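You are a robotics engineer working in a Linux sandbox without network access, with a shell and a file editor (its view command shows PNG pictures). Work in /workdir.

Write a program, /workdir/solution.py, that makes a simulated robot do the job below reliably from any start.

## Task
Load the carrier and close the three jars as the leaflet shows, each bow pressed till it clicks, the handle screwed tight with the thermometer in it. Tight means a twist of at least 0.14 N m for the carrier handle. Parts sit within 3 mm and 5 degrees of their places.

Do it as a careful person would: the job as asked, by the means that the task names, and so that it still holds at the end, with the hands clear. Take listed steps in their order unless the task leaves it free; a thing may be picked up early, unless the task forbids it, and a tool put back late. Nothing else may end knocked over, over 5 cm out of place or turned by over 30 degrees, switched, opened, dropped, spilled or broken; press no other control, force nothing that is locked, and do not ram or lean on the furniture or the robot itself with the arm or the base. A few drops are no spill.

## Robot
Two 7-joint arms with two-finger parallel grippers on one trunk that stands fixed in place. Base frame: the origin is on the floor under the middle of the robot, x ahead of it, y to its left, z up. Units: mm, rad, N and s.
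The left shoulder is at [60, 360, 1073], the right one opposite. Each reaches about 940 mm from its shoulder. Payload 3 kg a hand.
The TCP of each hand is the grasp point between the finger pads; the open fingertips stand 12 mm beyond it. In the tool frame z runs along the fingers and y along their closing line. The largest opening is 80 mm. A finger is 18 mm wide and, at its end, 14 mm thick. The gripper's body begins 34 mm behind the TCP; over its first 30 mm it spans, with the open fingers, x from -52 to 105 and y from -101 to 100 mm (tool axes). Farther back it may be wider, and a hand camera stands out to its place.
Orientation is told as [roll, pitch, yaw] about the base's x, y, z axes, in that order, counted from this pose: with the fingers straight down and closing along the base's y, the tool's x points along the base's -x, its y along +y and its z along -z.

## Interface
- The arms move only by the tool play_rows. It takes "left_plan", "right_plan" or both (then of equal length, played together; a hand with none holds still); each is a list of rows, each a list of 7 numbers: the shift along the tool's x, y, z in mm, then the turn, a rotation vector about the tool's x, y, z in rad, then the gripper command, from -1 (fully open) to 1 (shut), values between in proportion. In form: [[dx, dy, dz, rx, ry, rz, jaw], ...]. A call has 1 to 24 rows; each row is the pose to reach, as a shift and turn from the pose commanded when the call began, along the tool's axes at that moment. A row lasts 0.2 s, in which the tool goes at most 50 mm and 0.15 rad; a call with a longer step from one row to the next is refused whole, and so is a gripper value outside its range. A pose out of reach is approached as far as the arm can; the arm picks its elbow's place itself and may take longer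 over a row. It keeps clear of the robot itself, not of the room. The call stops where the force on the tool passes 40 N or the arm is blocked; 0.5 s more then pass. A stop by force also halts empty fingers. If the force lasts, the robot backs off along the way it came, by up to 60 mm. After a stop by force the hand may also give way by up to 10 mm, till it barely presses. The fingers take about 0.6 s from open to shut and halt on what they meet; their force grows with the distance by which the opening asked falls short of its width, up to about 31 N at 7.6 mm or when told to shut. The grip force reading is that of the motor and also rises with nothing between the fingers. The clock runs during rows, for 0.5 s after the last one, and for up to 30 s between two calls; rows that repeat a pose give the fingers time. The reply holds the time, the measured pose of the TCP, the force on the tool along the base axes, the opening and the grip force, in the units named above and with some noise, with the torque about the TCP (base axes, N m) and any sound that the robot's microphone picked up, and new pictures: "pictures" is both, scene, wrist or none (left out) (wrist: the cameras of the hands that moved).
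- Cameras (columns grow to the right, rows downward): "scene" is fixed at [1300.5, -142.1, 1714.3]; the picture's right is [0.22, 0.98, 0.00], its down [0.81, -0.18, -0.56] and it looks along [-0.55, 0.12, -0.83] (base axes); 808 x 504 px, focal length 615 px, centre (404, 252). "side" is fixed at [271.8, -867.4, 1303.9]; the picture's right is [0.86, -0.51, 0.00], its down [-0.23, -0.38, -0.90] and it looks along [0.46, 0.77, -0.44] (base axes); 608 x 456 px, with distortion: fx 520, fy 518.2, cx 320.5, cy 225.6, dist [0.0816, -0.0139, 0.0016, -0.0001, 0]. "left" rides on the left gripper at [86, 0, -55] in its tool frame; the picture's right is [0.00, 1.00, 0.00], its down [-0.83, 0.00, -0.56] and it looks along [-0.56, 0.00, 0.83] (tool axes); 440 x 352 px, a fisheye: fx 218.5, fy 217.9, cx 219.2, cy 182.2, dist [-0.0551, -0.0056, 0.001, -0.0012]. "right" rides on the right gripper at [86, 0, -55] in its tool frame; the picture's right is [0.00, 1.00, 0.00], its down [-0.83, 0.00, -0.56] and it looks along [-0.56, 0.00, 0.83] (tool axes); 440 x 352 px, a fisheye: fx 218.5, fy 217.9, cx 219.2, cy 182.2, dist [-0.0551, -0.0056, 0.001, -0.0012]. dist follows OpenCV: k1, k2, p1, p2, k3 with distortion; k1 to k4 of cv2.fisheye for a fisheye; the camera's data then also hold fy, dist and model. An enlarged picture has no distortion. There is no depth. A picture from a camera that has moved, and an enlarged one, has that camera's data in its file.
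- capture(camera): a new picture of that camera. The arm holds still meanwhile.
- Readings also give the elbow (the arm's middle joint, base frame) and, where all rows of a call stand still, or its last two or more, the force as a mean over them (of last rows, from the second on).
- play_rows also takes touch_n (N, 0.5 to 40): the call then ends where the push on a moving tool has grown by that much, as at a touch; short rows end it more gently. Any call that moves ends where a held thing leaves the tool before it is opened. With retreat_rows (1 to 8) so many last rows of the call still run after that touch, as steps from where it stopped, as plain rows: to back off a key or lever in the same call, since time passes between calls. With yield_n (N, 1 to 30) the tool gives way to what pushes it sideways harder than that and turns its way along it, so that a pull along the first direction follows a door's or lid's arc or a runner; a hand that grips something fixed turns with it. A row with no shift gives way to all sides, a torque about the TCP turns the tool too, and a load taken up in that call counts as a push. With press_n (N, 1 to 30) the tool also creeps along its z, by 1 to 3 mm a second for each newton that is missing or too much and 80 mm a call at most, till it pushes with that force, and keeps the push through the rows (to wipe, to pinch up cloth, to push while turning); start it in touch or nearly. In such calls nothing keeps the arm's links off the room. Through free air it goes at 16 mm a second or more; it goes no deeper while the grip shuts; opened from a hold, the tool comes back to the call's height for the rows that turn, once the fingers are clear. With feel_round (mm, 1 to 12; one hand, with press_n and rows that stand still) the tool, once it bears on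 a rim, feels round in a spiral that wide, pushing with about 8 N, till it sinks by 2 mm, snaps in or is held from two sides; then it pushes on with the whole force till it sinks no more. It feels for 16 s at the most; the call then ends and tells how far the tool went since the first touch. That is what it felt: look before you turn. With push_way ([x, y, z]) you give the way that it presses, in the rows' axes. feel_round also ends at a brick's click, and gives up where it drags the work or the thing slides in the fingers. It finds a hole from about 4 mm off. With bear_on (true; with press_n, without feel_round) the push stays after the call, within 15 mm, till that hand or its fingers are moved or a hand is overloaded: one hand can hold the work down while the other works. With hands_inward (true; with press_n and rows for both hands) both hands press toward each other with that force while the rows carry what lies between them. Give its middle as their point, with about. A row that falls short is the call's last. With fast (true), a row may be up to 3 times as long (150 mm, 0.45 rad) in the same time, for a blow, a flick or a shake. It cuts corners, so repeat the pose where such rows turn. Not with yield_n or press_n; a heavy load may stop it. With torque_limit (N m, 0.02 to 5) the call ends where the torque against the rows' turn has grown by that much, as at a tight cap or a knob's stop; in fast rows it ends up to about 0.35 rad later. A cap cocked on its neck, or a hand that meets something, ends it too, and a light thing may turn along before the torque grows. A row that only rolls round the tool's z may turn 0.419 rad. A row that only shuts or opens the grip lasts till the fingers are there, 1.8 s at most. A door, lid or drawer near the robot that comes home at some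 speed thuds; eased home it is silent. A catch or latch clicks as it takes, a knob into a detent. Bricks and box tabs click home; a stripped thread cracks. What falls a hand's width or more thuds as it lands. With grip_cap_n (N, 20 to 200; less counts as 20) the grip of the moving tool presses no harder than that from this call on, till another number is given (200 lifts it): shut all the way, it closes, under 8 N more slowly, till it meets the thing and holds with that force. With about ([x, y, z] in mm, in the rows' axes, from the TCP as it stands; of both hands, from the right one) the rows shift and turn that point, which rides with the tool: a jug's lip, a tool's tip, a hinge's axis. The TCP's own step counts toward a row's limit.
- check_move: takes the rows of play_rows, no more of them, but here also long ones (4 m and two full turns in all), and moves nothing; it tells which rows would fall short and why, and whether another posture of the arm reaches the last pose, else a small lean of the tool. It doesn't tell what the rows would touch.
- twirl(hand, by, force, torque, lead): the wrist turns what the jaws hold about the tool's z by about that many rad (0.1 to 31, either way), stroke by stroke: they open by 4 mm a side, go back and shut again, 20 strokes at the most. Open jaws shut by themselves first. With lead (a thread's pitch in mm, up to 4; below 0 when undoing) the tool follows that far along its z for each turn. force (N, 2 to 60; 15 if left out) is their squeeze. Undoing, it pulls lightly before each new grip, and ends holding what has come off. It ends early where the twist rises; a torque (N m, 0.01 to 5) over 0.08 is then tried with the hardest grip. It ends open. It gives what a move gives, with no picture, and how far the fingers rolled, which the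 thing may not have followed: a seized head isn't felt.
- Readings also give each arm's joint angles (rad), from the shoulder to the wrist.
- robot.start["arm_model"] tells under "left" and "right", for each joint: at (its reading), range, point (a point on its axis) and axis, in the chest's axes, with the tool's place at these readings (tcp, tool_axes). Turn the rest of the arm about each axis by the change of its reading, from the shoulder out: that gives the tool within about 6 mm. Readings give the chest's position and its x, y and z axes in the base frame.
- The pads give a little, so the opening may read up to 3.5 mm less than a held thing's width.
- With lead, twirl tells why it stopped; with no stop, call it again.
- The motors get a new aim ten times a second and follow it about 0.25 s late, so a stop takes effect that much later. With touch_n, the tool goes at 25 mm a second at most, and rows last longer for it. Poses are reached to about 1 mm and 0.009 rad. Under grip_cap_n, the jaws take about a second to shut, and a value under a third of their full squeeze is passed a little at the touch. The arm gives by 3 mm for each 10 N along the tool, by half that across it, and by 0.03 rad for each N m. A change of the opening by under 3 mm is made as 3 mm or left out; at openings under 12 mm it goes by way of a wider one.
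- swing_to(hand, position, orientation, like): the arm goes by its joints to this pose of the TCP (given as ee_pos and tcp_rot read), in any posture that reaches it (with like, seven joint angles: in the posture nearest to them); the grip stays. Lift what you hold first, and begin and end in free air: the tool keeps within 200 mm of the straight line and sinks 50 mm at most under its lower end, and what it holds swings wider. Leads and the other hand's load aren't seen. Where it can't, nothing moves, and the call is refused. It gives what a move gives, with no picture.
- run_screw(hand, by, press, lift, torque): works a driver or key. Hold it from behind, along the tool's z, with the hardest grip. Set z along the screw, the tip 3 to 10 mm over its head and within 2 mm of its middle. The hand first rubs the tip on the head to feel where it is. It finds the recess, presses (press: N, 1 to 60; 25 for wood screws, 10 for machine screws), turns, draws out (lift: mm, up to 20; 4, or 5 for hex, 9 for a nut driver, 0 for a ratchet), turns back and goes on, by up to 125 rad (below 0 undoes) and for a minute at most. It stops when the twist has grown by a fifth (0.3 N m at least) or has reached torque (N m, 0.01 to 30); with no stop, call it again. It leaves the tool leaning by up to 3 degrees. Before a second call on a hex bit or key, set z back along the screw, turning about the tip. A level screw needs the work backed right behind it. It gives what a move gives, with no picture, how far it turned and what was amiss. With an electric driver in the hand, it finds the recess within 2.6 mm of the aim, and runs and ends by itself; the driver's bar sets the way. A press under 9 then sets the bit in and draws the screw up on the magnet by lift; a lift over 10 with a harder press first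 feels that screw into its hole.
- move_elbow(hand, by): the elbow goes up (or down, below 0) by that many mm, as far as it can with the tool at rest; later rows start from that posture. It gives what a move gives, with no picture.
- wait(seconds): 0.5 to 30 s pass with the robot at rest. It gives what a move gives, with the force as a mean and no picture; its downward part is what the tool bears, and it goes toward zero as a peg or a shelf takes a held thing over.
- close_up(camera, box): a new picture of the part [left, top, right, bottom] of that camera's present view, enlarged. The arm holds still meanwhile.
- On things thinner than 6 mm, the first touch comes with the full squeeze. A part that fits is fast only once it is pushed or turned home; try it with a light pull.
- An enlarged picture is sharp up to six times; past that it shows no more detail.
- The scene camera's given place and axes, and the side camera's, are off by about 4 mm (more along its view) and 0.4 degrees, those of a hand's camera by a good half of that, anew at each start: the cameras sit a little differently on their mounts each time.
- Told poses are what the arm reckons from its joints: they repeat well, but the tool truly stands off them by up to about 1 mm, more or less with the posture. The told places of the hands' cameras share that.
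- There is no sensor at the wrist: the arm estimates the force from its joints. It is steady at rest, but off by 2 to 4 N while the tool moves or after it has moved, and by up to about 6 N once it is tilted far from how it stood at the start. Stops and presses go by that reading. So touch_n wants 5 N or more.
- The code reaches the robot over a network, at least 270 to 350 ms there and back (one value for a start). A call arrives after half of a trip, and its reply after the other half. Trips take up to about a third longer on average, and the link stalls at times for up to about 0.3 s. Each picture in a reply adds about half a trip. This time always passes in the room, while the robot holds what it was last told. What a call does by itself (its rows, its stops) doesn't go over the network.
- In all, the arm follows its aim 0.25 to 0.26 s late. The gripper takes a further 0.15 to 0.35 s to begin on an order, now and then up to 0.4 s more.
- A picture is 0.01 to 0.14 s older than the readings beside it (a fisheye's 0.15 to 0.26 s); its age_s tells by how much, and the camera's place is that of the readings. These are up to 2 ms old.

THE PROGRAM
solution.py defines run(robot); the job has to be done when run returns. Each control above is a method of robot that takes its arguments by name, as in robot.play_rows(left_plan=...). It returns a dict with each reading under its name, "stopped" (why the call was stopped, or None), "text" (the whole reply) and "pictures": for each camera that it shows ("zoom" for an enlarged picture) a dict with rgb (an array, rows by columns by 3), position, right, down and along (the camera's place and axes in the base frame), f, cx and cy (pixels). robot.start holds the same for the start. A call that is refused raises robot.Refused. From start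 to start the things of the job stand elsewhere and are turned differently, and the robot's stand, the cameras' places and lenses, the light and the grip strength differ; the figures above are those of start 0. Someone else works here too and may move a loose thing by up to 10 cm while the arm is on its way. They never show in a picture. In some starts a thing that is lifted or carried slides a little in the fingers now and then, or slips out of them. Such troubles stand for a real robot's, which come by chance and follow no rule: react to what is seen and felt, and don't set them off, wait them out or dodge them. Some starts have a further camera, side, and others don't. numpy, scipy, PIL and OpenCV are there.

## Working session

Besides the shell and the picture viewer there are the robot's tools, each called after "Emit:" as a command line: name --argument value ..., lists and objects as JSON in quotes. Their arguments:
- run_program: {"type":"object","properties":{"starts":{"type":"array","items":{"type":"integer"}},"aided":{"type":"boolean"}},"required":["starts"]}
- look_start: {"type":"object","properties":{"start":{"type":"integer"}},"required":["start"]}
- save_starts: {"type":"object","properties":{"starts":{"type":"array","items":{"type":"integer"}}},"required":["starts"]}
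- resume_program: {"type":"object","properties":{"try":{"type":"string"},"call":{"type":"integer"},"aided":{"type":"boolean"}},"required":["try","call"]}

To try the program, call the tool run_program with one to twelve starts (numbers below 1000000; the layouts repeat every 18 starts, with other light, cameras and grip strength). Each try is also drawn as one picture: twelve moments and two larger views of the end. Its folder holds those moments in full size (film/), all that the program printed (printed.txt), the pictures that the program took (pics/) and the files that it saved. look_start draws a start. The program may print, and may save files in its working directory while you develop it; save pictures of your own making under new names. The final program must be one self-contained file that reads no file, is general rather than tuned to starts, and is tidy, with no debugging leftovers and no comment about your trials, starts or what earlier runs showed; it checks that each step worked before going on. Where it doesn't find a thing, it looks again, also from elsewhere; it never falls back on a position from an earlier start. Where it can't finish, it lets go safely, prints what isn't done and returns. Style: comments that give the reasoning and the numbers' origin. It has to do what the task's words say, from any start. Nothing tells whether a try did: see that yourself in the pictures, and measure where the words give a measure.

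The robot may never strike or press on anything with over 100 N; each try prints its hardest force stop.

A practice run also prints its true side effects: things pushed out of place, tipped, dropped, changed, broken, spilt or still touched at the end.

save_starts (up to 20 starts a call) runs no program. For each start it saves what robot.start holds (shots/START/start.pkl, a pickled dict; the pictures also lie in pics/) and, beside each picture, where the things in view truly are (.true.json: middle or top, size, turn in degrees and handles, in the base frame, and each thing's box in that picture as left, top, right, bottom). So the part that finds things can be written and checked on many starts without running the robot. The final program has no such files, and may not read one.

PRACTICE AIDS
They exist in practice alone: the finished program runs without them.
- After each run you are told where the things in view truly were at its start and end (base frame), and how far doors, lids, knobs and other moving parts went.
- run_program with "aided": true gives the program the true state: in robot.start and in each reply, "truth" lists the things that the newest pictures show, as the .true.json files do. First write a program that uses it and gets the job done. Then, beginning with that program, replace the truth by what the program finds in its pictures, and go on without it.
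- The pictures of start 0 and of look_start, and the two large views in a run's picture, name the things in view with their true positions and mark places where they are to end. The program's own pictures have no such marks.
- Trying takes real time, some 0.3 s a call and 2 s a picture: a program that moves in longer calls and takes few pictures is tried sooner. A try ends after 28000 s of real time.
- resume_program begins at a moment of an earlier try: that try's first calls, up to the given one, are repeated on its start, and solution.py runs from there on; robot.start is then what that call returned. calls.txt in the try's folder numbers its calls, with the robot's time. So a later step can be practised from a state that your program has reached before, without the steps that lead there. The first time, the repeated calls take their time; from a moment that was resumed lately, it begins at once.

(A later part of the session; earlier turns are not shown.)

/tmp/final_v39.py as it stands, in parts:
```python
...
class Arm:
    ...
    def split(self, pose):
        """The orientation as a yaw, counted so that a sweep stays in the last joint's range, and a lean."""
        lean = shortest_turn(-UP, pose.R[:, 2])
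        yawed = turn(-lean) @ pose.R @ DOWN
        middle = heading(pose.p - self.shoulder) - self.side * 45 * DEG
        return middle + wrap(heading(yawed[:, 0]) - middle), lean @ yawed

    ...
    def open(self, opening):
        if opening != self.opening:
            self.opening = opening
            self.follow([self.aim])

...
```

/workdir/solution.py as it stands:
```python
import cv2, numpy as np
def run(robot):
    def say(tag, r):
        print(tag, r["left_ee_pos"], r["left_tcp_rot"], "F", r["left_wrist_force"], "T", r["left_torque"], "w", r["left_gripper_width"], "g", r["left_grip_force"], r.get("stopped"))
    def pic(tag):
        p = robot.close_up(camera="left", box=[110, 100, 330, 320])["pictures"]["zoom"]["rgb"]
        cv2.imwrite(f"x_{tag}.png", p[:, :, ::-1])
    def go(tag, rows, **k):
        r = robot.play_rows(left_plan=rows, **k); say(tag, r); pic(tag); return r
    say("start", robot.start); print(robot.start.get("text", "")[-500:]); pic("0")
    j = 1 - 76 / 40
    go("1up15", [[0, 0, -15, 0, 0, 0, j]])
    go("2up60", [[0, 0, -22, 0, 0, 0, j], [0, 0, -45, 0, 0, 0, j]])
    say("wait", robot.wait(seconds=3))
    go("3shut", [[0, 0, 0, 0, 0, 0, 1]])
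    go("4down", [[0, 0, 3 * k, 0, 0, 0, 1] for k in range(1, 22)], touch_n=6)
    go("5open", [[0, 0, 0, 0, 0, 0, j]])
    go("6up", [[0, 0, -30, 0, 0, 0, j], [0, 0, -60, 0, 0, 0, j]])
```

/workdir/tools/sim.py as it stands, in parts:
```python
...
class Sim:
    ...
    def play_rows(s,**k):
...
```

Emit:
resume_program --try "044_start59" --call 84

```text
start 59: the program ran to its end; ended at 252 s after 14 calls; force stops 0; side effects: sk jar is still touched; picture: runs/045_start59/film.png
truly, at the start (base frame, mm): jar carrier middle [763.0, 49.0, 751.0], turned -13.0 degrees; small jar of apricots middle [691.0, 237.0, 778.0], turned -102.0 degrees; rubber ring middle [665.0, -150.0, 758.0], turned -88.0 degrees; glass lid middle [683.0, 340.0, 746.0], turned -102.0 degrees; small jar of apricots middle [576.0, 164.0, 778.0], turned 169.0 degrees; rubber ring middle [755.0, -147.0, 758.0], turned -88.0 degrees; glass lid middle [606.0, 490.0, 746.0], turned 135.0 degrees; small jar of apricots middle [789.0, 262.0, 778.0], turned -7.0 degrees; rubber ring middle [845.0, -143.0, 758.0], turned -88.0 degrees; glass lid middle [884.0, 293.0, 746.0], turned 49.0 degrees; dial thermometer middle [771.0, -407.0, 761.0], turned -163.0 degrees; spring bow middle [592.0, 386.0, 746.0], turned -9.0 degrees; spring bow middle [739.0, 471.0, 746.0], turned 90.0 degrees; spring bow middle [822.0, 400.0, 746.0], turned -91.0 degrees; carrier handle middle [600.0, -372.0, 754.0], turned 50.0 degrees; draining board middle [757.0, -202.0, 765.0], turned -88.0 degrees
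truly, at the end (base frame, mm): jar carrier middle [696.0, 22.0, 751.0], turned -8.0 degrees; small jar of apricots middle [741.0, -11.0, 857.0], turned -104.0 degrees; rubber ring middle [665.0, -150.0, 758.0], turned -88.0 degrees; glass lid middle [683.0, 340.0, 746.0], turned -102.0 degrees; small jar of apricots middle [644.0, 0.0, 783.0], turned 124.0 degrees; rubber ring middle [755.0, -147.0, 758.0], turned -88.0 degrees; glass lid middle [606.0, 490.0, 746.0], turned 135.0 degrees; small jar of apricots middle [789.0, 262.0, 778.0], turned -7.0 degrees; rubber ring middle [845.0, -143.0, 758.0], turned -88.0 degrees; glass lid middle [884.0, 293.0, 746.0], turned 49.0 degrees; dial thermometer middle [771.0, -407.0, 761.0], turned -163.0 degrees; spring bow middle [592.0, 386.0, 746.0], turned -9.0 degrees; spring bow middle [739.0, 471.0, 746.0], turned 90.0 degrees; spring bow middle [822.0, 400.0, 746.0], turned -91.0 degrees; carrier handle middle [600.0, -372.0, 754.0], turned 50.0 degrees; draining board middle [757.0, -202.0, 765.0], turned -88.0 degrees
start [731.4, -13.1, 801.8] [0.009, 0.002, -1.344] F [-0.1, -1.2, 1.2] T [0.07, 0.07, 0.07] w 75.6 g 0.1 None
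t_ee_pos: [620.3, -539.8, 998.8]
right_tcp_rot: [0.003, -0.002, 1.572]
right_wrist_force: [-0.7, 1.0, 1.3]
right_mean force: [-0.65, 1.0, 1.17]
right_torque: [-0.25, -0.07, 0.06]
right_gripper_width: 79.9
right_grip_force: 0.1
right_joint angles: [-0.782, 0.222, 0.494, 2.005, -0.127, 0.948, -1.796]
right_elbow: [186.8, -430.8, 1364.9]
left joints allow a turn about the tool's z of: [3.142, -3.142]
chest position: [-0.1, 0.1, 1073.0]
chest axes: [[1.0, 0.0, 0.0], [0.0, 1.0, 0.0], [0.0, 0.0, 1.0]]
1up15 [731.4, -12.4, 813.8] [0.009, 0.004, -1.342] F [1.3, -1.5, -1.6] T [0.13, 0.19, 0.01] w 75.6 g 0.1 None
2up60 [730.9, -12.8, 860.3] [0.011, 0.002, -1.342] F [0.2, 0.0, -2.0] T [-0.13, 0.04, -0.03] w 75.6 g 0.0 None
wait [730.9, -12.9, 860.7] [0.011, 0.002, -1.342] F [0.1, -1.2, -2.6] T [-0.02, 0.0, -0.02] w 75.6 g 0.0 None
3shut [730.8, -12.8, 860.8] [0.007, 0.002, -1.342] F [-0.5, 0.7, 0.7] T [-0.08, -0.06, 0.0] w 56.9 g 36.7 None
4down [731.7, -12.9, 817.1] [0.005, 0.002, -1.342] F [0.1, -2.1, 0.2] T [0.25, 0.11, 0.19] w 56.9 g 37.0 stopped in row 17 (left hand): the force on the tool changed by as much as was asked; the commanded pose now lies on the row's line, as far along as the tool got
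5open [731.5, -13.0, 816.0] [0.004, 0.002, -1.342] F [2.0, -1.5, -1.1] T [0.22, 0.28, 0.21] w 76.0 g 0.0 None
6up [731.0, -12.9, 875.4] [0.004, 0.002, -1.342] F [1.7, 0.3, -3.1] T [0.02, 0.18, 0.16] w 76.0 g 0.1 None
```

```bash
cd /workdir; cp /tmp/final_v39.py solution.py; python3 - <<'E'
import cv2,numpy as np,glob
ims=[]
for p in sorted(glob.glob('runs/045_start59/x_*.png')):
    im=cv2.resize(cv2.imread(p),(450,450)); cv2.putText(im,p.split('x_')[1],(4,20),0,.7,(0,255,255),2); ims.append(im)
ims+=[ims[0]*0]*(8-len(ims))
cv2.imwrite('/tmp/m.png',np.vstack([np.hstack(ims[i:i+4]) for i in (0,4)]))
E
```

```text
(no output)
```

View /tmp/m.png

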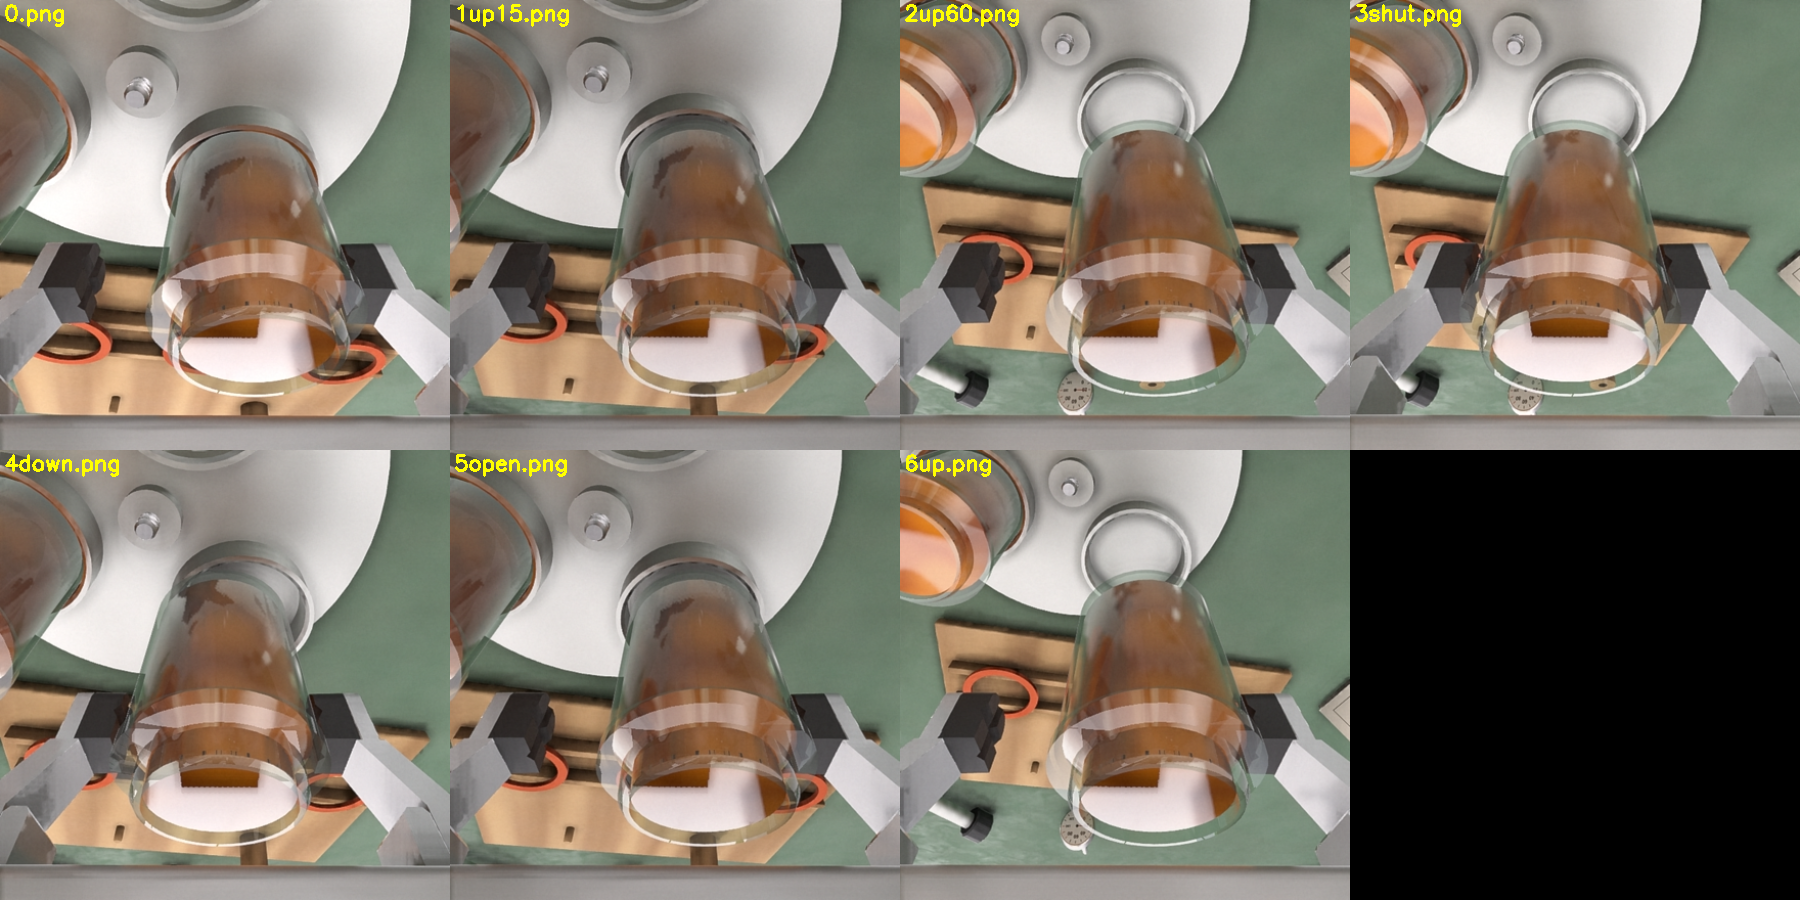

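```bash
cd /workdir; cat > /tmp/exp_head.py <<'E'
import cv2, numpy as np
j = 1 - 76 / 40
def run(robot):
    def say(tag, r):
        print(tag, r["left_ee_pos"], r["left_tcp_rot"], "F", r["left_wrist_force"], "w", r["left_gripper_width"], (r.get("stopped") or "")[:40])
    def pic(tag):
        p = robot.close_up(camera="left", box=[110, 100, 330, 320])["pictures"]["zoom"]["rgb"]
        cv2.imwrite(f"x_{tag}.png", p[:, :, ::-1])
    def go(tag, rows, look=True, **k):
        r = robot.play_rows(left_plan=[list(x) + [0] * (6 - len(x)) + [j] for x in rows], **k); say(tag, r)
        if look: pic(tag)
        return r
E
cat /tmp/exp_head.py - > solution.py <<'E'
    n = 0
    for k in range(10):
        r = go(f"{k}press", [[0, 0, 1.5]], look=k % 3 == 2); n += 1.5
        if r["left_wrist_force"][2] > 25: break
    go("a_up", [[0, 0, -n], [0, 0, -n - 15]])
    go("b_up", [[0, 0, -22], [0, 0, -45]])
E
cat > /tmp/xs.py <<'E'
import cv2,numpy as np,glob,sys
ims=[]
for p in sorted(glob.glob(sorted(glob.glob('/workdir/runs/*'))[-1]+'/x_*.png')):
    im=cv2.resize(cv2.imread(p),(360,360)); cv2.putText(im,p.split('x_')[1],(4,20),0,.7,(0,255,255),2); ims.append(im)
ims+=[ims[0]*0]*(-len(ims)%5)
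cv2.imwrite('/tmp/m.png',np.vstack([np.hstack(ims[i:i+5]) for i in range(0,len(ims),5)]))
E
```

```text
(no output)
```

Emit:
resume_program --try "044_start59" --call 84

```text
start 59: the program ran to its end; ended at 248 s after 17 calls; force stops 0; side effects: sk jar is still touched; picture: runs/046_start59/film.png
truly, at the start (base frame, mm): jar carrier middle [763.0, 49.0, 751.0], turned -13.0 degrees; small jar of apricots middle [691.0, 237.0, 778.0], turned -102.0 degrees; rubber ring middle [665.0, -150.0, 758.0], turned -88.0 degrees; glass lid middle [683.0, 340.0, 746.0], turned -102.0 degrees; small jar of apricots middle [576.0, 164.0, 778.0], turned 169.0 degrees; rubber ring middle [755.0, -147.0, 758.0], turned -88.0 degrees; glass lid middle [606.0, 490.0, 746.0], turned 135.0 degrees; small jar of apricots middle [789.0, 262.0, 778.0], turned -7.0 degrees; rubber ring middle [845.0, -143.0, 758.0], turned -88.0 degrees; glass lid middle [884.0, 293.0, 746.0], turned 49.0 degrees; dial thermometer middle [771.0, -407.0, 761.0], turned -163.0 degrees; spring bow middle [592.0, 386.0, 746.0], turned -9.0 degrees; spring bow middle [739.0, 471.0, 746.0], turned 90.0 degrees; spring bow middle [822.0, 400.0, 746.0], turned -91.0 degrees; carrier handle middle [600.0, -372.0, 754.0], turned 50.0 degrees; draining board middle [757.0, -202.0, 765.0], turned -88.0 degrees
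truly, at the end (base frame, mm): jar carrier middle [696.0, 22.0, 751.0], turned -7.0 degrees; small jar of apricots middle [741.0, -11.0, 842.0], turned -104.0 degrees; rubber ring middle [665.0, -150.0, 758.0], turned -88.0 degrees; glass lid middle [683.0, 340.0, 746.0], turned -102.0 degrees; small jar of apricots middle [645.0, 0.0, 783.0], turned 124.0 degrees; rubber ring middle [755.0, -147.0, 758.0], turned -88.0 degrees; glass lid middle [606.0, 490.0, 746.0], turned 135.0 degrees; small jar of apricots middle [789.0, 262.0, 778.0], turned -7.0 degrees; rubber ring middle [845.0, -143.0, 758.0], turned -88.0 degrees; glass lid middle [884.0, 293.0, 746.0], turned 49.0 degrees; dial thermometer middle [771.0, -407.0, 761.0], turned -163.0 degrees; spring bow middle [592.0, 386.0, 746.0], turned -9.0 degrees; spring bow middle [739.0, 471.0, 746.0], turned 90.0 degrees; spring bow middle [822.0, 400.0, 746.0], turned -91.0 degrees; carrier handle middle [600.0, -372.0, 754.0], turned 50.0 degrees; draining board middle [757.0, -202.0, 765.0], turned -88.0 degrees
0press [731.6, -13.1, 801.7] [0.009, 0.002, -1.344] F [-0.1, -0.8, 4.1] w 75.6 
1press [731.8, -13.1, 801.6] [0.009, 0.004, -1.342] F [-0.6, -0.5, 5.9] w 75.4 
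2press [732.1, -13.2, 801.3] [0.011, 0.004, -1.342] F [-1.3, -0.1, 9.4] w 75.4 
3press [732.1, -13.3, 801.3] [0.01, 0.005, -1.342] F [-0.3, -1.7, 10.2] w 75.4 
4press [732.2, -13.3, 801.2] [0.01, 0.005, -1.342] F [-0.6, -1.4, 11.7] w 75.4 
5press [732.4, -13.3, 801.1] [0.012, 0.007, -1.342] F [-2.3, -0.4, 15.2] w 75.2 
6press [732.5, -13.3, 801.0] [0.014, 0.007, -1.342] F [-3.3, 0.4, 16.4] w 75.1 
7press [732.8, -13.1, 800.9] [0.016, 0.007, -1.342] F [-7.0, 1.3, 21.4] w 74.9 
8press [732.7, -13.1, 800.9] [0.017, 0.007, -1.342] F [-5.6, 1.8, 21.6] w 75.1 
9press [732.8, -13.1, 800.8] [0.019, 0.007, -1.342] F [-6.4, 2.3, 23.3] w 74.9 
a_up [731.2, -12.2, 814.1] [0.009, 0.004, -1.342] F [1.4, -2.2, -2.0] w 75.6 
b_up [731.1, -12.5, 860.6] [0.009, 0.002, -1.342] F [0.3, 1.0, -3.3] w 75.6
```

```bash
cd /workdir; cp /tmp/final_v39.py solution.py; python3 /tmp/xs.py
```

```text
(no output)
```

View /tmp/m.png

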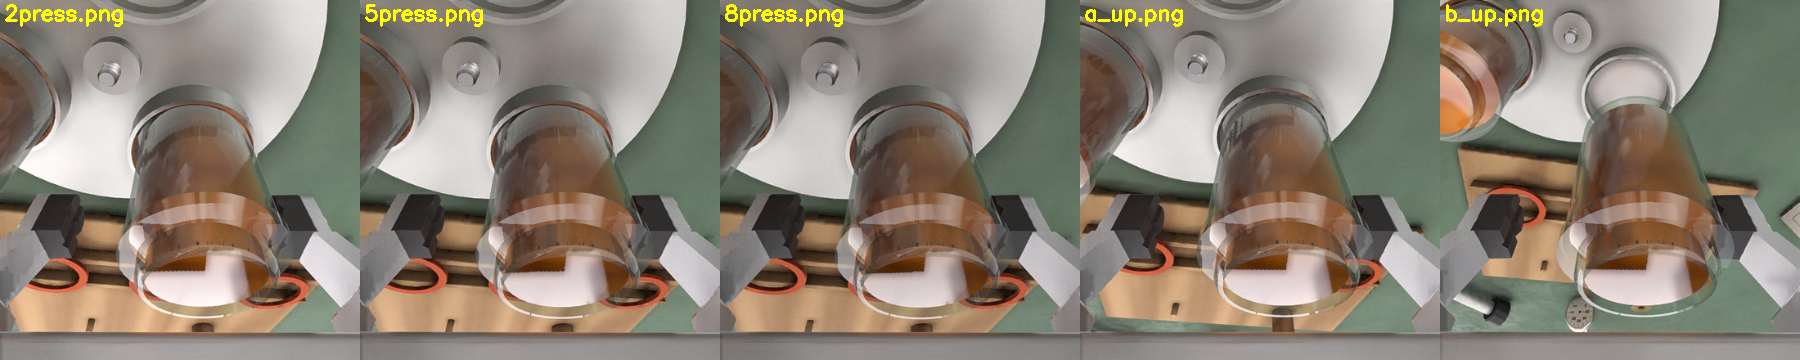

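```bash
cd /workdir; cat /tmp/exp_head.py - > solution.py <<'E'
    def trial(tag, move):
        move = np.array(move, float)
        go(tag + "_dn", [[0, 0, 0]] * 2, False, press_n=15)
        go(tag + "_a", [(move * k / 4).tolist() for k in (1, 2, 3, 4, 4)], True, press_n=15)
        go(tag + "_up", [[0, 0, -14]], False)
        go(tag + "_b", [(-move * k / 2).tolist() for k in (1, 2)])
        go(tag + "_dn2", [[0, 0, 2 * k] for k in range(1, 8)], False, touch_n=5)
    trial("1ry", [0, 0, 0, 0, 0.17, 0])
    trial("2rx", [0, 0, 0, 0.14, 0, 0])
    trial("3x", [10, 0, 0, 0, 0, 0])
    trial("4y", [0, 8, 0, 0, 0, 0])
    go("z_up", [[0, 0, -22], [0, 0, -45]])
E
```

```text
(no output)
```

Emit:
resume_program --try "044_start59" --call 84

```text
start 59: the program ran to its end; ended at 270 s after 30 calls; force stops 0; side effects: sk jar is still touched; picture: runs/047_start59/film.png
truly, at the start (base frame, mm): jar carrier middle [763.0, 49.0, 751.0], turned -13.0 degrees; small jar of apricots middle [691.0, 237.0, 778.0], turned -102.0 degrees; rubber ring middle [665.0, -150.0, 758.0], turned -88.0 degrees; glass lid middle [683.0, 340.0, 746.0], turned -102.0 degrees; small jar of apricots middle [576.0, 164.0, 778.0], turned 169.0 degrees; rubber ring middle [755.0, -147.0, 758.0], turned -88.0 degrees; glass lid middle [606.0, 490.0, 746.0], turned 135.0 degrees; small jar of apricots middle [789.0, 262.0, 778.0], turned -7.0 degrees; rubber ring middle [845.0, -143.0, 758.0], turned -88.0 degrees; glass lid middle [884.0, 293.0, 746.0], turned 49.0 degrees; dial thermometer middle [771.0, -407.0, 761.0], turned -163.0 degrees; spring bow middle [592.0, 386.0, 746.0], turned -9.0 degrees; spring bow middle [739.0, 471.0, 746.0], turned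 90.0 degrees; spring bow middle [822.0, 400.0, 746.0], turned -91.0 degrees; carrier handle middle [600.0, -372.0, 754.0], turned 50.0 degrees; draining board middle [757.0, -202.0, 765.0], turned -88.0 degrees
truly, at the end (base frame, mm): jar carrier middle [702.0, 22.0, 751.0], turned -8.0 degrees; small jar of apricots middle [743.0, -14.0, 827.0], turned -104.0 degrees; rubber ring middle [665.0, -150.0, 758.0], turned -88.0 degrees; glass lid middle [683.0, 340.0, 746.0], turned -102.0 degrees; small jar of apricots middle [651.0, 2.0, 783.0], turned 123.0 degrees; rubber ring middle [755.0, -147.0, 758.0], turned -88.0 degrees; glass lid middle [606.0, 490.0, 746.0], turned 135.0 degrees; small jar of apricots middle [789.0, 262.0, 778.0], turned -7.0 degrees; rubber ring middle [845.0, -143.0, 758.0], turned -88.0 degrees; glass lid middle [884.0, 293.0, 746.0], turned 49.0 degrees; dial thermometer middle [771.0, -407.0, 761.0], turned -163.0 degrees; spring bow middle [592.0, 386.0, 746.0], turned -9.0 degrees; spring bow middle [739.0, 471.0, 746.0], turned 90.0 degrees; spring bow middle [822.0, 400.0, 746.0], turned -91.0 degrees; carrier handle middle [600.0, -372.0, 754.0], turned 50.0 degrees; draining board middle [757.0, -202.0, 765.0], turned -88.0 degrees
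1ry_dn [732.1, -13.4, 801.1] [0.011, 0.007, -1.342] F [-1.5, -0.1, 11.0] w 75.4 
1ry_a [733.1, -19.2, 804.0] [0.014, 0.141, -1.34] F [-1.2, -7.3, 16.5] w 75.2 
1ry_up [732.6, -15.1, 806.1] [0.007, 0.169, -1.339] F [2.2, -1.0, -1.3] w 75.6 
1ry_b [731.9, -14.7, 806.6] [0.005, 0.005, -1.341] F [0.7, 0.0, -1.8] w 75.8 
1ry_dn2 [732.1, -14.9, 801.9] [0.002, 0.005, -1.341] F [1.3, -0.5, 1.4] w 75.6 stopped in row 6 (left hand): the force 
2rx_dn [732.6, -14.9, 801.5] [0.007, 0.007, -1.34] F [-2.7, 1.7, 12.8] w 75.1 
2rx_a [737.0, -13.8, 804.8] [-0.103, 0.007, -1.339] F [0.3, 5.9, 15.6] w 75.6 
2rx_up [734.4, -14.2, 806.8] [-0.126, 0.009, -1.339] F [3.9, 0.2, -1.7] w 76.0 
2rx_b [733.5, -15.4, 806.7] [0.003, 0.0, -1.341] F [1.3, -1.5, -1.4] w 75.2 
2rx_dn2 [734.2, -14.8, 801.6] [0.007, 0.003, -1.34] F [0.6, -0.5, 0.0] w 75.4 stopped in row 6 (left hand): the force 
3x_dn [735.0, -14.8, 801.2] [0.012, 0.007, -1.341] F [-5.8, 0.9, 13.7] w 75.1 
3x_a [733.4, -8.7, 801.4] [0.014, -0.004, -1.342] F [2.2, -5.3, 13.4] w 75.6 
3x_up [731.2, -4.9, 804.0] [0.009, 0.003, -1.34] F [0.6, 0.2, -1.6] w 75.6 
3x_b [733.3, -13.7, 803.7] [0.007, 0.009, -1.34] F [-0.3, 2.6, -2.6] w 75.4 
3x_dn2 [733.6, -14.3, 801.8] [0.005, 0.009, -1.339] F [0.6, 0.6, 0.7] w 75.6 stopped in row 5 (left hand): the force 
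4y_dn [734.4, -13.8, 801.3] [0.009, 0.007, -1.339] F [-2.7, 3.2, 11.6] w 75.1 
4y_a [741.2, -14.3, 801.2] [0.009, 0.007, -1.339] F [-6.4, 1.0, 12.9] w 74.5 
4y_up [741.1, -13.4, 805.0] [0.003, 0.007, -1.341] F [0.4, -2.7, -3.6] w 75.4 
4y_b [735.3, -14.8, 806.2] [0.011, 0.007, -1.339] F [5.1, -0.7, -2.4] w 76.0 
4y_dn2 [735.0, -14.7, 802.1] [0.007, 0.008, -1.339] F [2.4, -0.1, 3.2] w 75.8 stopped in row 6 (left hand): the force 
z_up [733.0, -15.2, 845.8] [0.007, 0.008, -1.339] F [2.0, -1.1, -0.3] w 75.6
```

```bash
cd /workdir; cp /tmp/final_v39.py solution.py; python3 /tmp/xs.py
```

```text
(no output)
```

View /tmp/m.png

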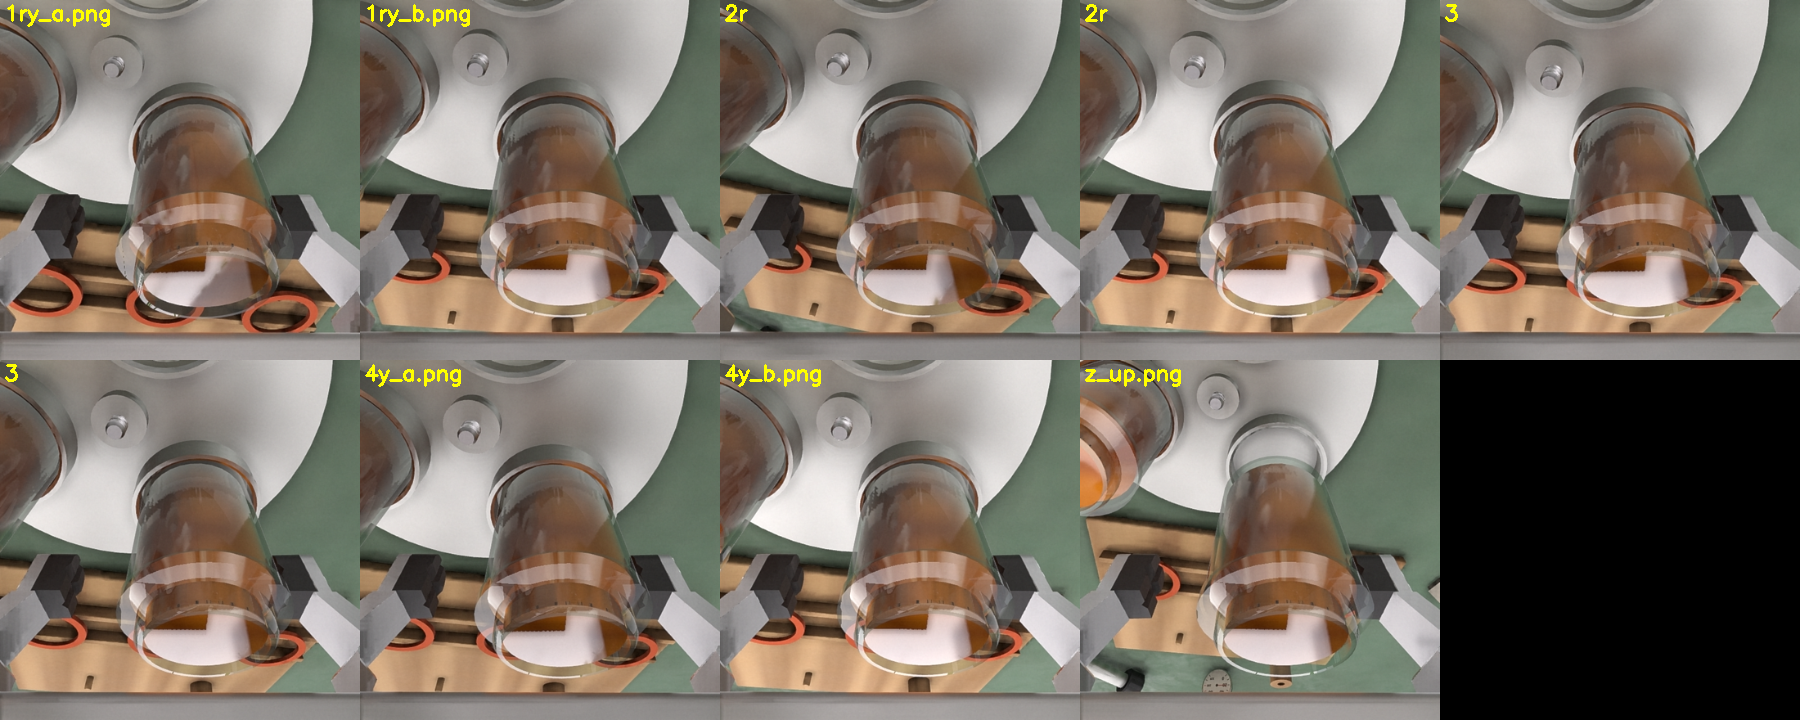

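```bash
cd /workdir; cat /tmp/exp_head.py - > solution.py <<'E'
    n = 0
    for k in range(16):
        r = go(f"{k:02d}press", [[0, 0, 2]], look=k in (7, 9, 11, 13, 15)); n += 2
        if r["left_wrist_force"][2] > 34 or r["stopped"]: break
    pic("p"); say("wait", robot.wait(seconds=8)); pic("q")
    go("r_up", [[0, 0, -n], [0, 0, -n - 10]])
    go("s_up", [[0, 0, -22], [0, 0, -45]])
E
```

```text
(no output)
```

Emit:
resume_program --try "044_start59" --call 84

```text
start 59: the program ran to its end; ended at 259 s after 20 calls; force stops 0; side effects: sk jar is still touched; picture: runs/048_start59/film.png
truly, at the start (base frame, mm): jar carrier middle [763.0, 49.0, 751.0], turned -13.0 degrees; small jar of apricots middle [691.0, 237.0, 778.0], turned -102.0 degrees; rubber ring middle [665.0, -150.0, 758.0], turned -88.0 degrees; glass lid middle [683.0, 340.0, 746.0], turned -102.0 degrees; small jar of apricots middle [576.0, 164.0, 778.0], turned 169.0 degrees; rubber ring middle [755.0, -147.0, 758.0], turned -88.0 degrees; glass lid middle [606.0, 490.0, 746.0], turned 135.0 degrees; small jar of apricots middle [789.0, 262.0, 778.0], turned -7.0 degrees; rubber ring middle [845.0, -143.0, 758.0], turned -88.0 degrees; glass lid middle [884.0, 293.0, 746.0], turned 49.0 degrees; dial thermometer middle [771.0, -407.0, 761.0], turned -163.0 degrees; spring bow middle [592.0, 386.0, 746.0], turned -9.0 degrees; spring bow middle [739.0, 471.0, 746.0], turned 90.0 degrees; spring bow middle [822.0, 400.0, 746.0], turned -91.0 degrees; carrier handle middle [600.0, -372.0, 754.0], turned 50.0 degrees; draining board middle [757.0, -202.0, 765.0], turned -88.0 degrees
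truly, at the end (base frame, mm): jar carrier middle [697.0, 21.0, 751.0], turned -7.0 degrees; small jar of apricots middle [741.0, -11.0, 837.0], turned -104.0 degrees; rubber ring middle [665.0, -150.0, 758.0], turned -88.0 degrees; glass lid middle [683.0, 340.0, 746.0], turned -102.0 degrees; small jar of apricots middle [646.0, 0.0, 783.0], turned 124.0 degrees; rubber ring middle [755.0, -147.0, 758.0], turned -88.0 degrees; glass lid middle [606.0, 490.0, 746.0], turned 135.0 degrees; small jar of apricots middle [789.0, 262.0, 778.0], turned -7.0 degrees; rubber ring middle [845.0, -143.0, 758.0], turned -88.0 degrees; glass lid middle [884.0, 293.0, 746.0], turned 49.0 degrees; dial thermometer middle [771.0, -407.0, 761.0], turned -163.0 degrees; spring bow middle [592.0, 386.0, 746.0], turned -9.0 degrees; spring bow middle [739.0, 471.0, 746.0], turned 90.0 degrees; spring bow middle [822.0, 400.0, 746.0], turned -91.0 degrees; carrier handle middle [600.0, -372.0, 754.0], turned 50.0 degrees; draining board middle [757.0, -202.0, 765.0], turned -88.0 degrees
00press [731.6, -13.1, 801.7] [0.009, 0.002, -1.342] F [-0.3, -0.7, 4.3] w 75.6 
01press [731.9, -13.1, 801.5] [0.009, 0.004, -1.342] F [-1.0, -0.3, 7.3] w 75.4 
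02press [732.0, -13.1, 801.3] [0.011, 0.004, -1.342] F [-1.0, -1.2, 10.2] w 75.4 
03press [732.2, -13.2, 801.1] [0.01, 0.005, -1.342] F [-1.8, -0.8, 13.3] w 75.4 
04press [732.3, -13.2, 801.0] [0.014, 0.007, -1.342] F [-3.8, 0.6, 16.8] w 75.1 
05press [732.4, -13.2, 800.9] [0.016, 0.007, -1.342] F [-4.8, 2.0, 20.4] w 75.1 
06press [732.5, -13.2, 800.9] [0.018, 0.007, -1.342] F [-5.2, 2.6, 21.6] w 75.1 
07press [732.6, -13.1, 800.8] [0.02, 0.007, -1.342] F [-7.0, 3.8, 25.0] w 74.9 
08press [732.9, -13.2, 800.6] [0.023, 0.005, -1.341] F [-9.4, 4.8, 28.7] w 74.5 
09press [733.1, -13.2, 800.5] [0.026, 0.005, -1.34] F [-11.6, 6.1, 31.9] w 74.3 
10press [733.5, -13.3, 800.3] [0.029, 0.005, -1.339] F [-13.9, 7.0, 35.2] w 74.2 
wait [733.9, -13.9, 800.5] [0.029, 0.005, -1.339] F [-8.2, 3.2, 34.0] w 74.9 
r_up [730.8, -12.6, 809.8] [0.009, 0.002, -1.342] F [1.4, -1.8, -0.1] w 75.6 
s_up [731.0, -12.6, 855.6] [0.011, 0.002, -1.342] F [1.0, -1.2, -1.8] w 75.6
```

```bash
cd /workdir; cp /tmp/final_v39.py solution.py; python3 /tmp/xs.py
```

```text
(no output)
```

View /tmp/m.png

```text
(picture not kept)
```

```bash
cd /workdir; md5sum solution.py /tmp/final_v39.py; cd runs/044_start59; python3 - <<'E'
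import cv2,numpy as np,glob,json
calls=[l.split() for l in open('calls.txt')]; cl=[c for c in calls if c[3]=='close_up']; P=sorted(glob.glob('pics/*_zoom.png'),key=lambda p:int(p[5:].split('_')[0]))
ims=[]
for c,p in zip(cl,P):
    if int(c[0]) in (53,57,74,78,166,170):
        im=cv2.resize(cv2.imread(p),(600,600),interpolation=cv2.INTER_CUBIC); cv2.putText(im,c[0]+' '+c[1],(4,20),0,.7,(0,255,255),2); ims.append(im)
cv2.imwrite('/tmp/m.png',np.vstack([np.hstack(ims[0::2]),np.hstack(ims[1::2])]))
E
```

```text
8f329883887339c9bc0a4d9477b729e4  solution.py
8f329883887339c9bc0a4d9477b729e4  /tmp/final_v39.py
```

View /tmp/m.png

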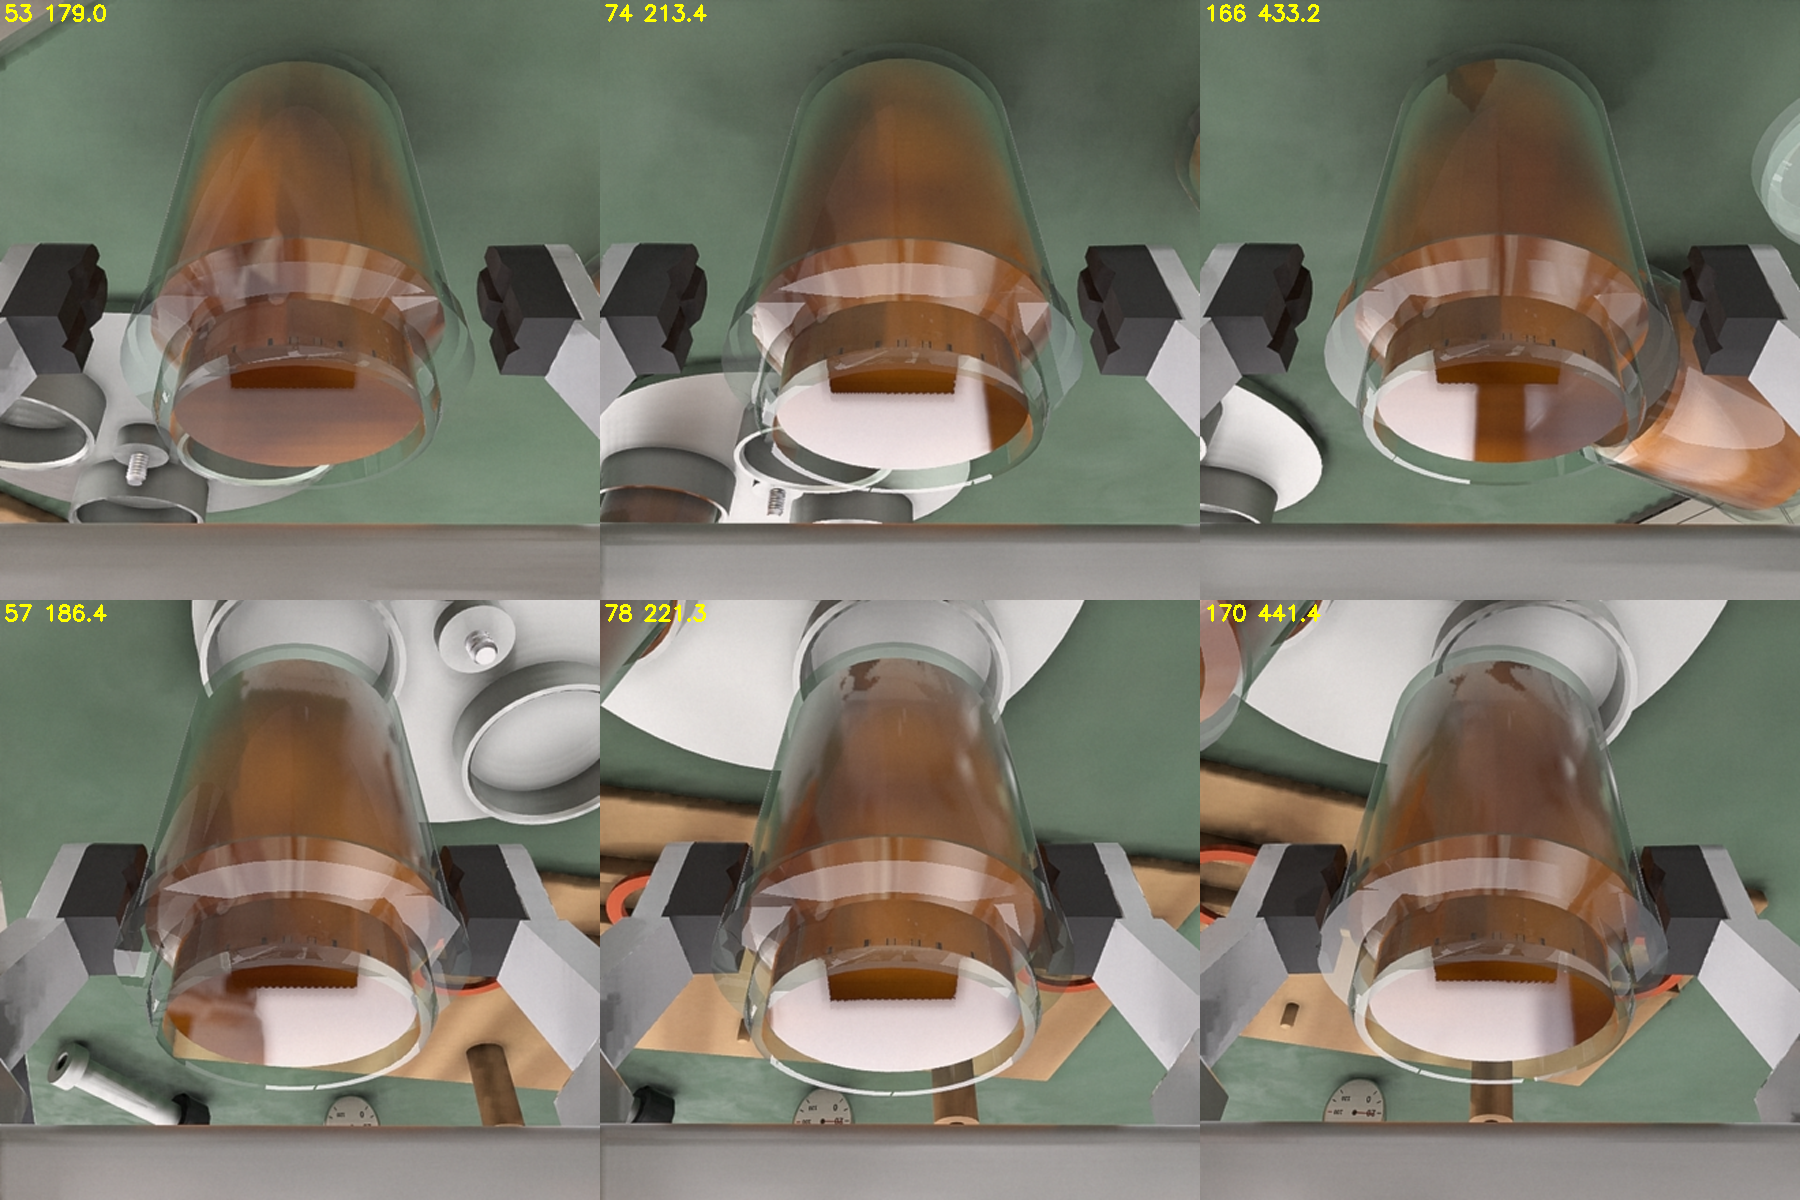

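```bash
cd /workdir; cat /tmp/exp_head.py - > solution.py <<'E'
    say("start", robot.start)
    go("0open", [[0, 0, 0]])
    def shut():
        r = robot.play_rows(left_plan=[[0, 0, 0, 0, 0, 0, 1]]); return r
    z = 0
    for k, dz in enumerate((-8, -6, -4, -3, -2, -1, 0, 1, 2, 3, 4, 6, 8)):
        robot.play_rows(left_plan=[[0, 0, dz - z, 0, 0, 0, j]]); z = dz
        r = shut(); w = r["left_gripper_width"]
        robot.play_rows(left_plan=[[0, 0, -10, 0, 0, 0, 1]])
        r = robot.play_rows(left_plan=[[0, 0, 2 * i, 0, 0, 0, 1] for i in range(1, 6)] + [[0, 0, 13, 0, 0, 0, 1]])
        r2 = robot.play_rows(left_plan=[[0, 0, 0, 0, 0, 0, j]]); robot.play_rows(left_plan=[[0, 0, -3, 0, 0, 0, j]])
        print(dz, "z", r["left_ee_pos"][2], "w", w, r["left_gripper_width"], "F", r["left_wrist_force"][2], r2["left_wrist_force"]); pic(f"1{k:02d}_{dz}")
E
```

```text
(no output)
```

Emit:
resume_program --try "044_start59" --call 75

```text
start 59: the program ran to its end; ended at 346 s after 93 calls; force stops 0; side effects: sk jar is still touched; picture: runs/049_start59/film.png
truly, at the start (base frame, mm): jar carrier middle [763.0, 49.0, 751.0], turned -13.0 degrees; small jar of apricots middle [691.0, 237.0, 778.0], turned -102.0 degrees; rubber ring middle [665.0, -150.0, 758.0], turned -88.0 degrees; glass lid middle [683.0, 340.0, 746.0], turned -102.0 degrees; small jar of apricots middle [576.0, 164.0, 778.0], turned 169.0 degrees; rubber ring middle [755.0, -147.0, 758.0], turned -88.0 degrees; glass lid middle [606.0, 490.0, 746.0], turned 135.0 degrees; small jar of apricots middle [789.0, 262.0, 778.0], turned -7.0 degrees; rubber ring middle [845.0, -143.0, 758.0], turned -88.0 degrees; glass lid middle [884.0, 293.0, 746.0], turned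 49.0 degrees; dial thermometer middle [771.0, -407.0, 761.0], turned -163.0 degrees; spring bow middle [592.0, 386.0, 746.0], turned -9.0 degrees; spring bow middle [739.0, 471.0, 746.0], turned 90.0 degrees; spring bow middle [822.0, 400.0, 746.0], turned -91.0 degrees; carrier handle middle [600.0, -372.0, 754.0], turned 50.0 degrees; draining board middle [757.0, -202.0, 765.0], turned -88.0 degrees
truly, at the end (base frame, mm): jar carrier middle [688.0, 22.0, 751.0], turned -9.0 degrees; small jar of apricots middle [700.0, 238.0, 778.0], turned -101.0 degrees; rubber ring middle [665.0, -150.0, 758.0], turned -88.0 degrees; glass lid middle [683.0, 340.0, 746.0], turned -102.0 degrees; small jar of apricots middle [636.0, 2.0, 783.0], turned 122.0 degrees; rubber ring middle [755.0, -147.0, 758.0], turned -88.0 degrees; glass lid middle [606.0, 490.0, 746.0], turned 135.0 degrees; small jar of apricots middle [789.0, 262.0, 778.0], turned -7.0 degrees; rubber ring middle [845.0, -143.0, 758.0], turned -88.0 degrees; glass lid middle [884.0, 293.0, 746.0], turned 49.0 degrees; dial thermometer middle [771.0, -407.0, 761.0], turned -163.0 degrees; spring bow middle [592.0, 386.0, 746.0], turned -9.0 degrees; spring bow middle [739.0, 471.0, 746.0], turned 90.0 degrees; spring bow middle [822.0, 400.0, 746.0], turned -91.0 degrees; carrier handle middle [600.0, -372.0, 754.0], turned 50.0 degrees; leaflet middle [1069.0, 68.0, 873.0], turned -99.0 degrees
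start [688.6, 236.9, 796.7] [0.002, -0.002, -1.311] F [-2.1, -1.4, 2.5] w 55.6 
0open [688.8, 236.9, 796.9] [0.0, 0.0, -1.311] F [-0.9, 0.7, 2.6] w 75.6 
-8 z 801.7 w 56.9 56.9 F -0.1 [1.1, -1.2, -2.3]
-6 z 799.5 w 56.9 56.9 F -1.0 [-0.4, -0.6, 0.3]
-4 z 798.0 w 56.9 56.9 F -1.7 [0.4, -1.4, -1.8]
-3 z 796.9 w 56.9 56.9 F -2.1 [3.1, -0.8, 0.7]
-2 z 797.0 w 56.9 56.9 F 1.3 [1.5, -1.1, 2.4]
-1 z 796.8 w 56.9 56.9 F 3.8 [2.1, -0.2, 0.3]
0 z 796.7 w 56.9 57.1 F 5.2 [1.1, -2.3, 0.8]
1 z 796.9 w 57.1 57.1 F 6.2 [0.4, -2.4, 0.6]
2 z 797.0 w 57.1 57.1 F 7.4 [2.7, -1.7, -0.2]
3 z 796.8 w 57.1 57.1 F 11.0 [0.8, 0.3, 1.3]
4 z 796.7 w 57.1 57.1 F 10.5 [1.6, -0.8, 1.2]
6 z 796.4 w 55.8 55.8 F 16.5 [1.6, -1.5, 2.2]
8 z 796.4 w 55.8 55.8 F 21.5 [-0.3, -1.7, 2.1]
```

```bash
cd /workdir; cp /tmp/final_v39.py solution.py; python3 /tmp/xs.py
```

```text
(no output)
```

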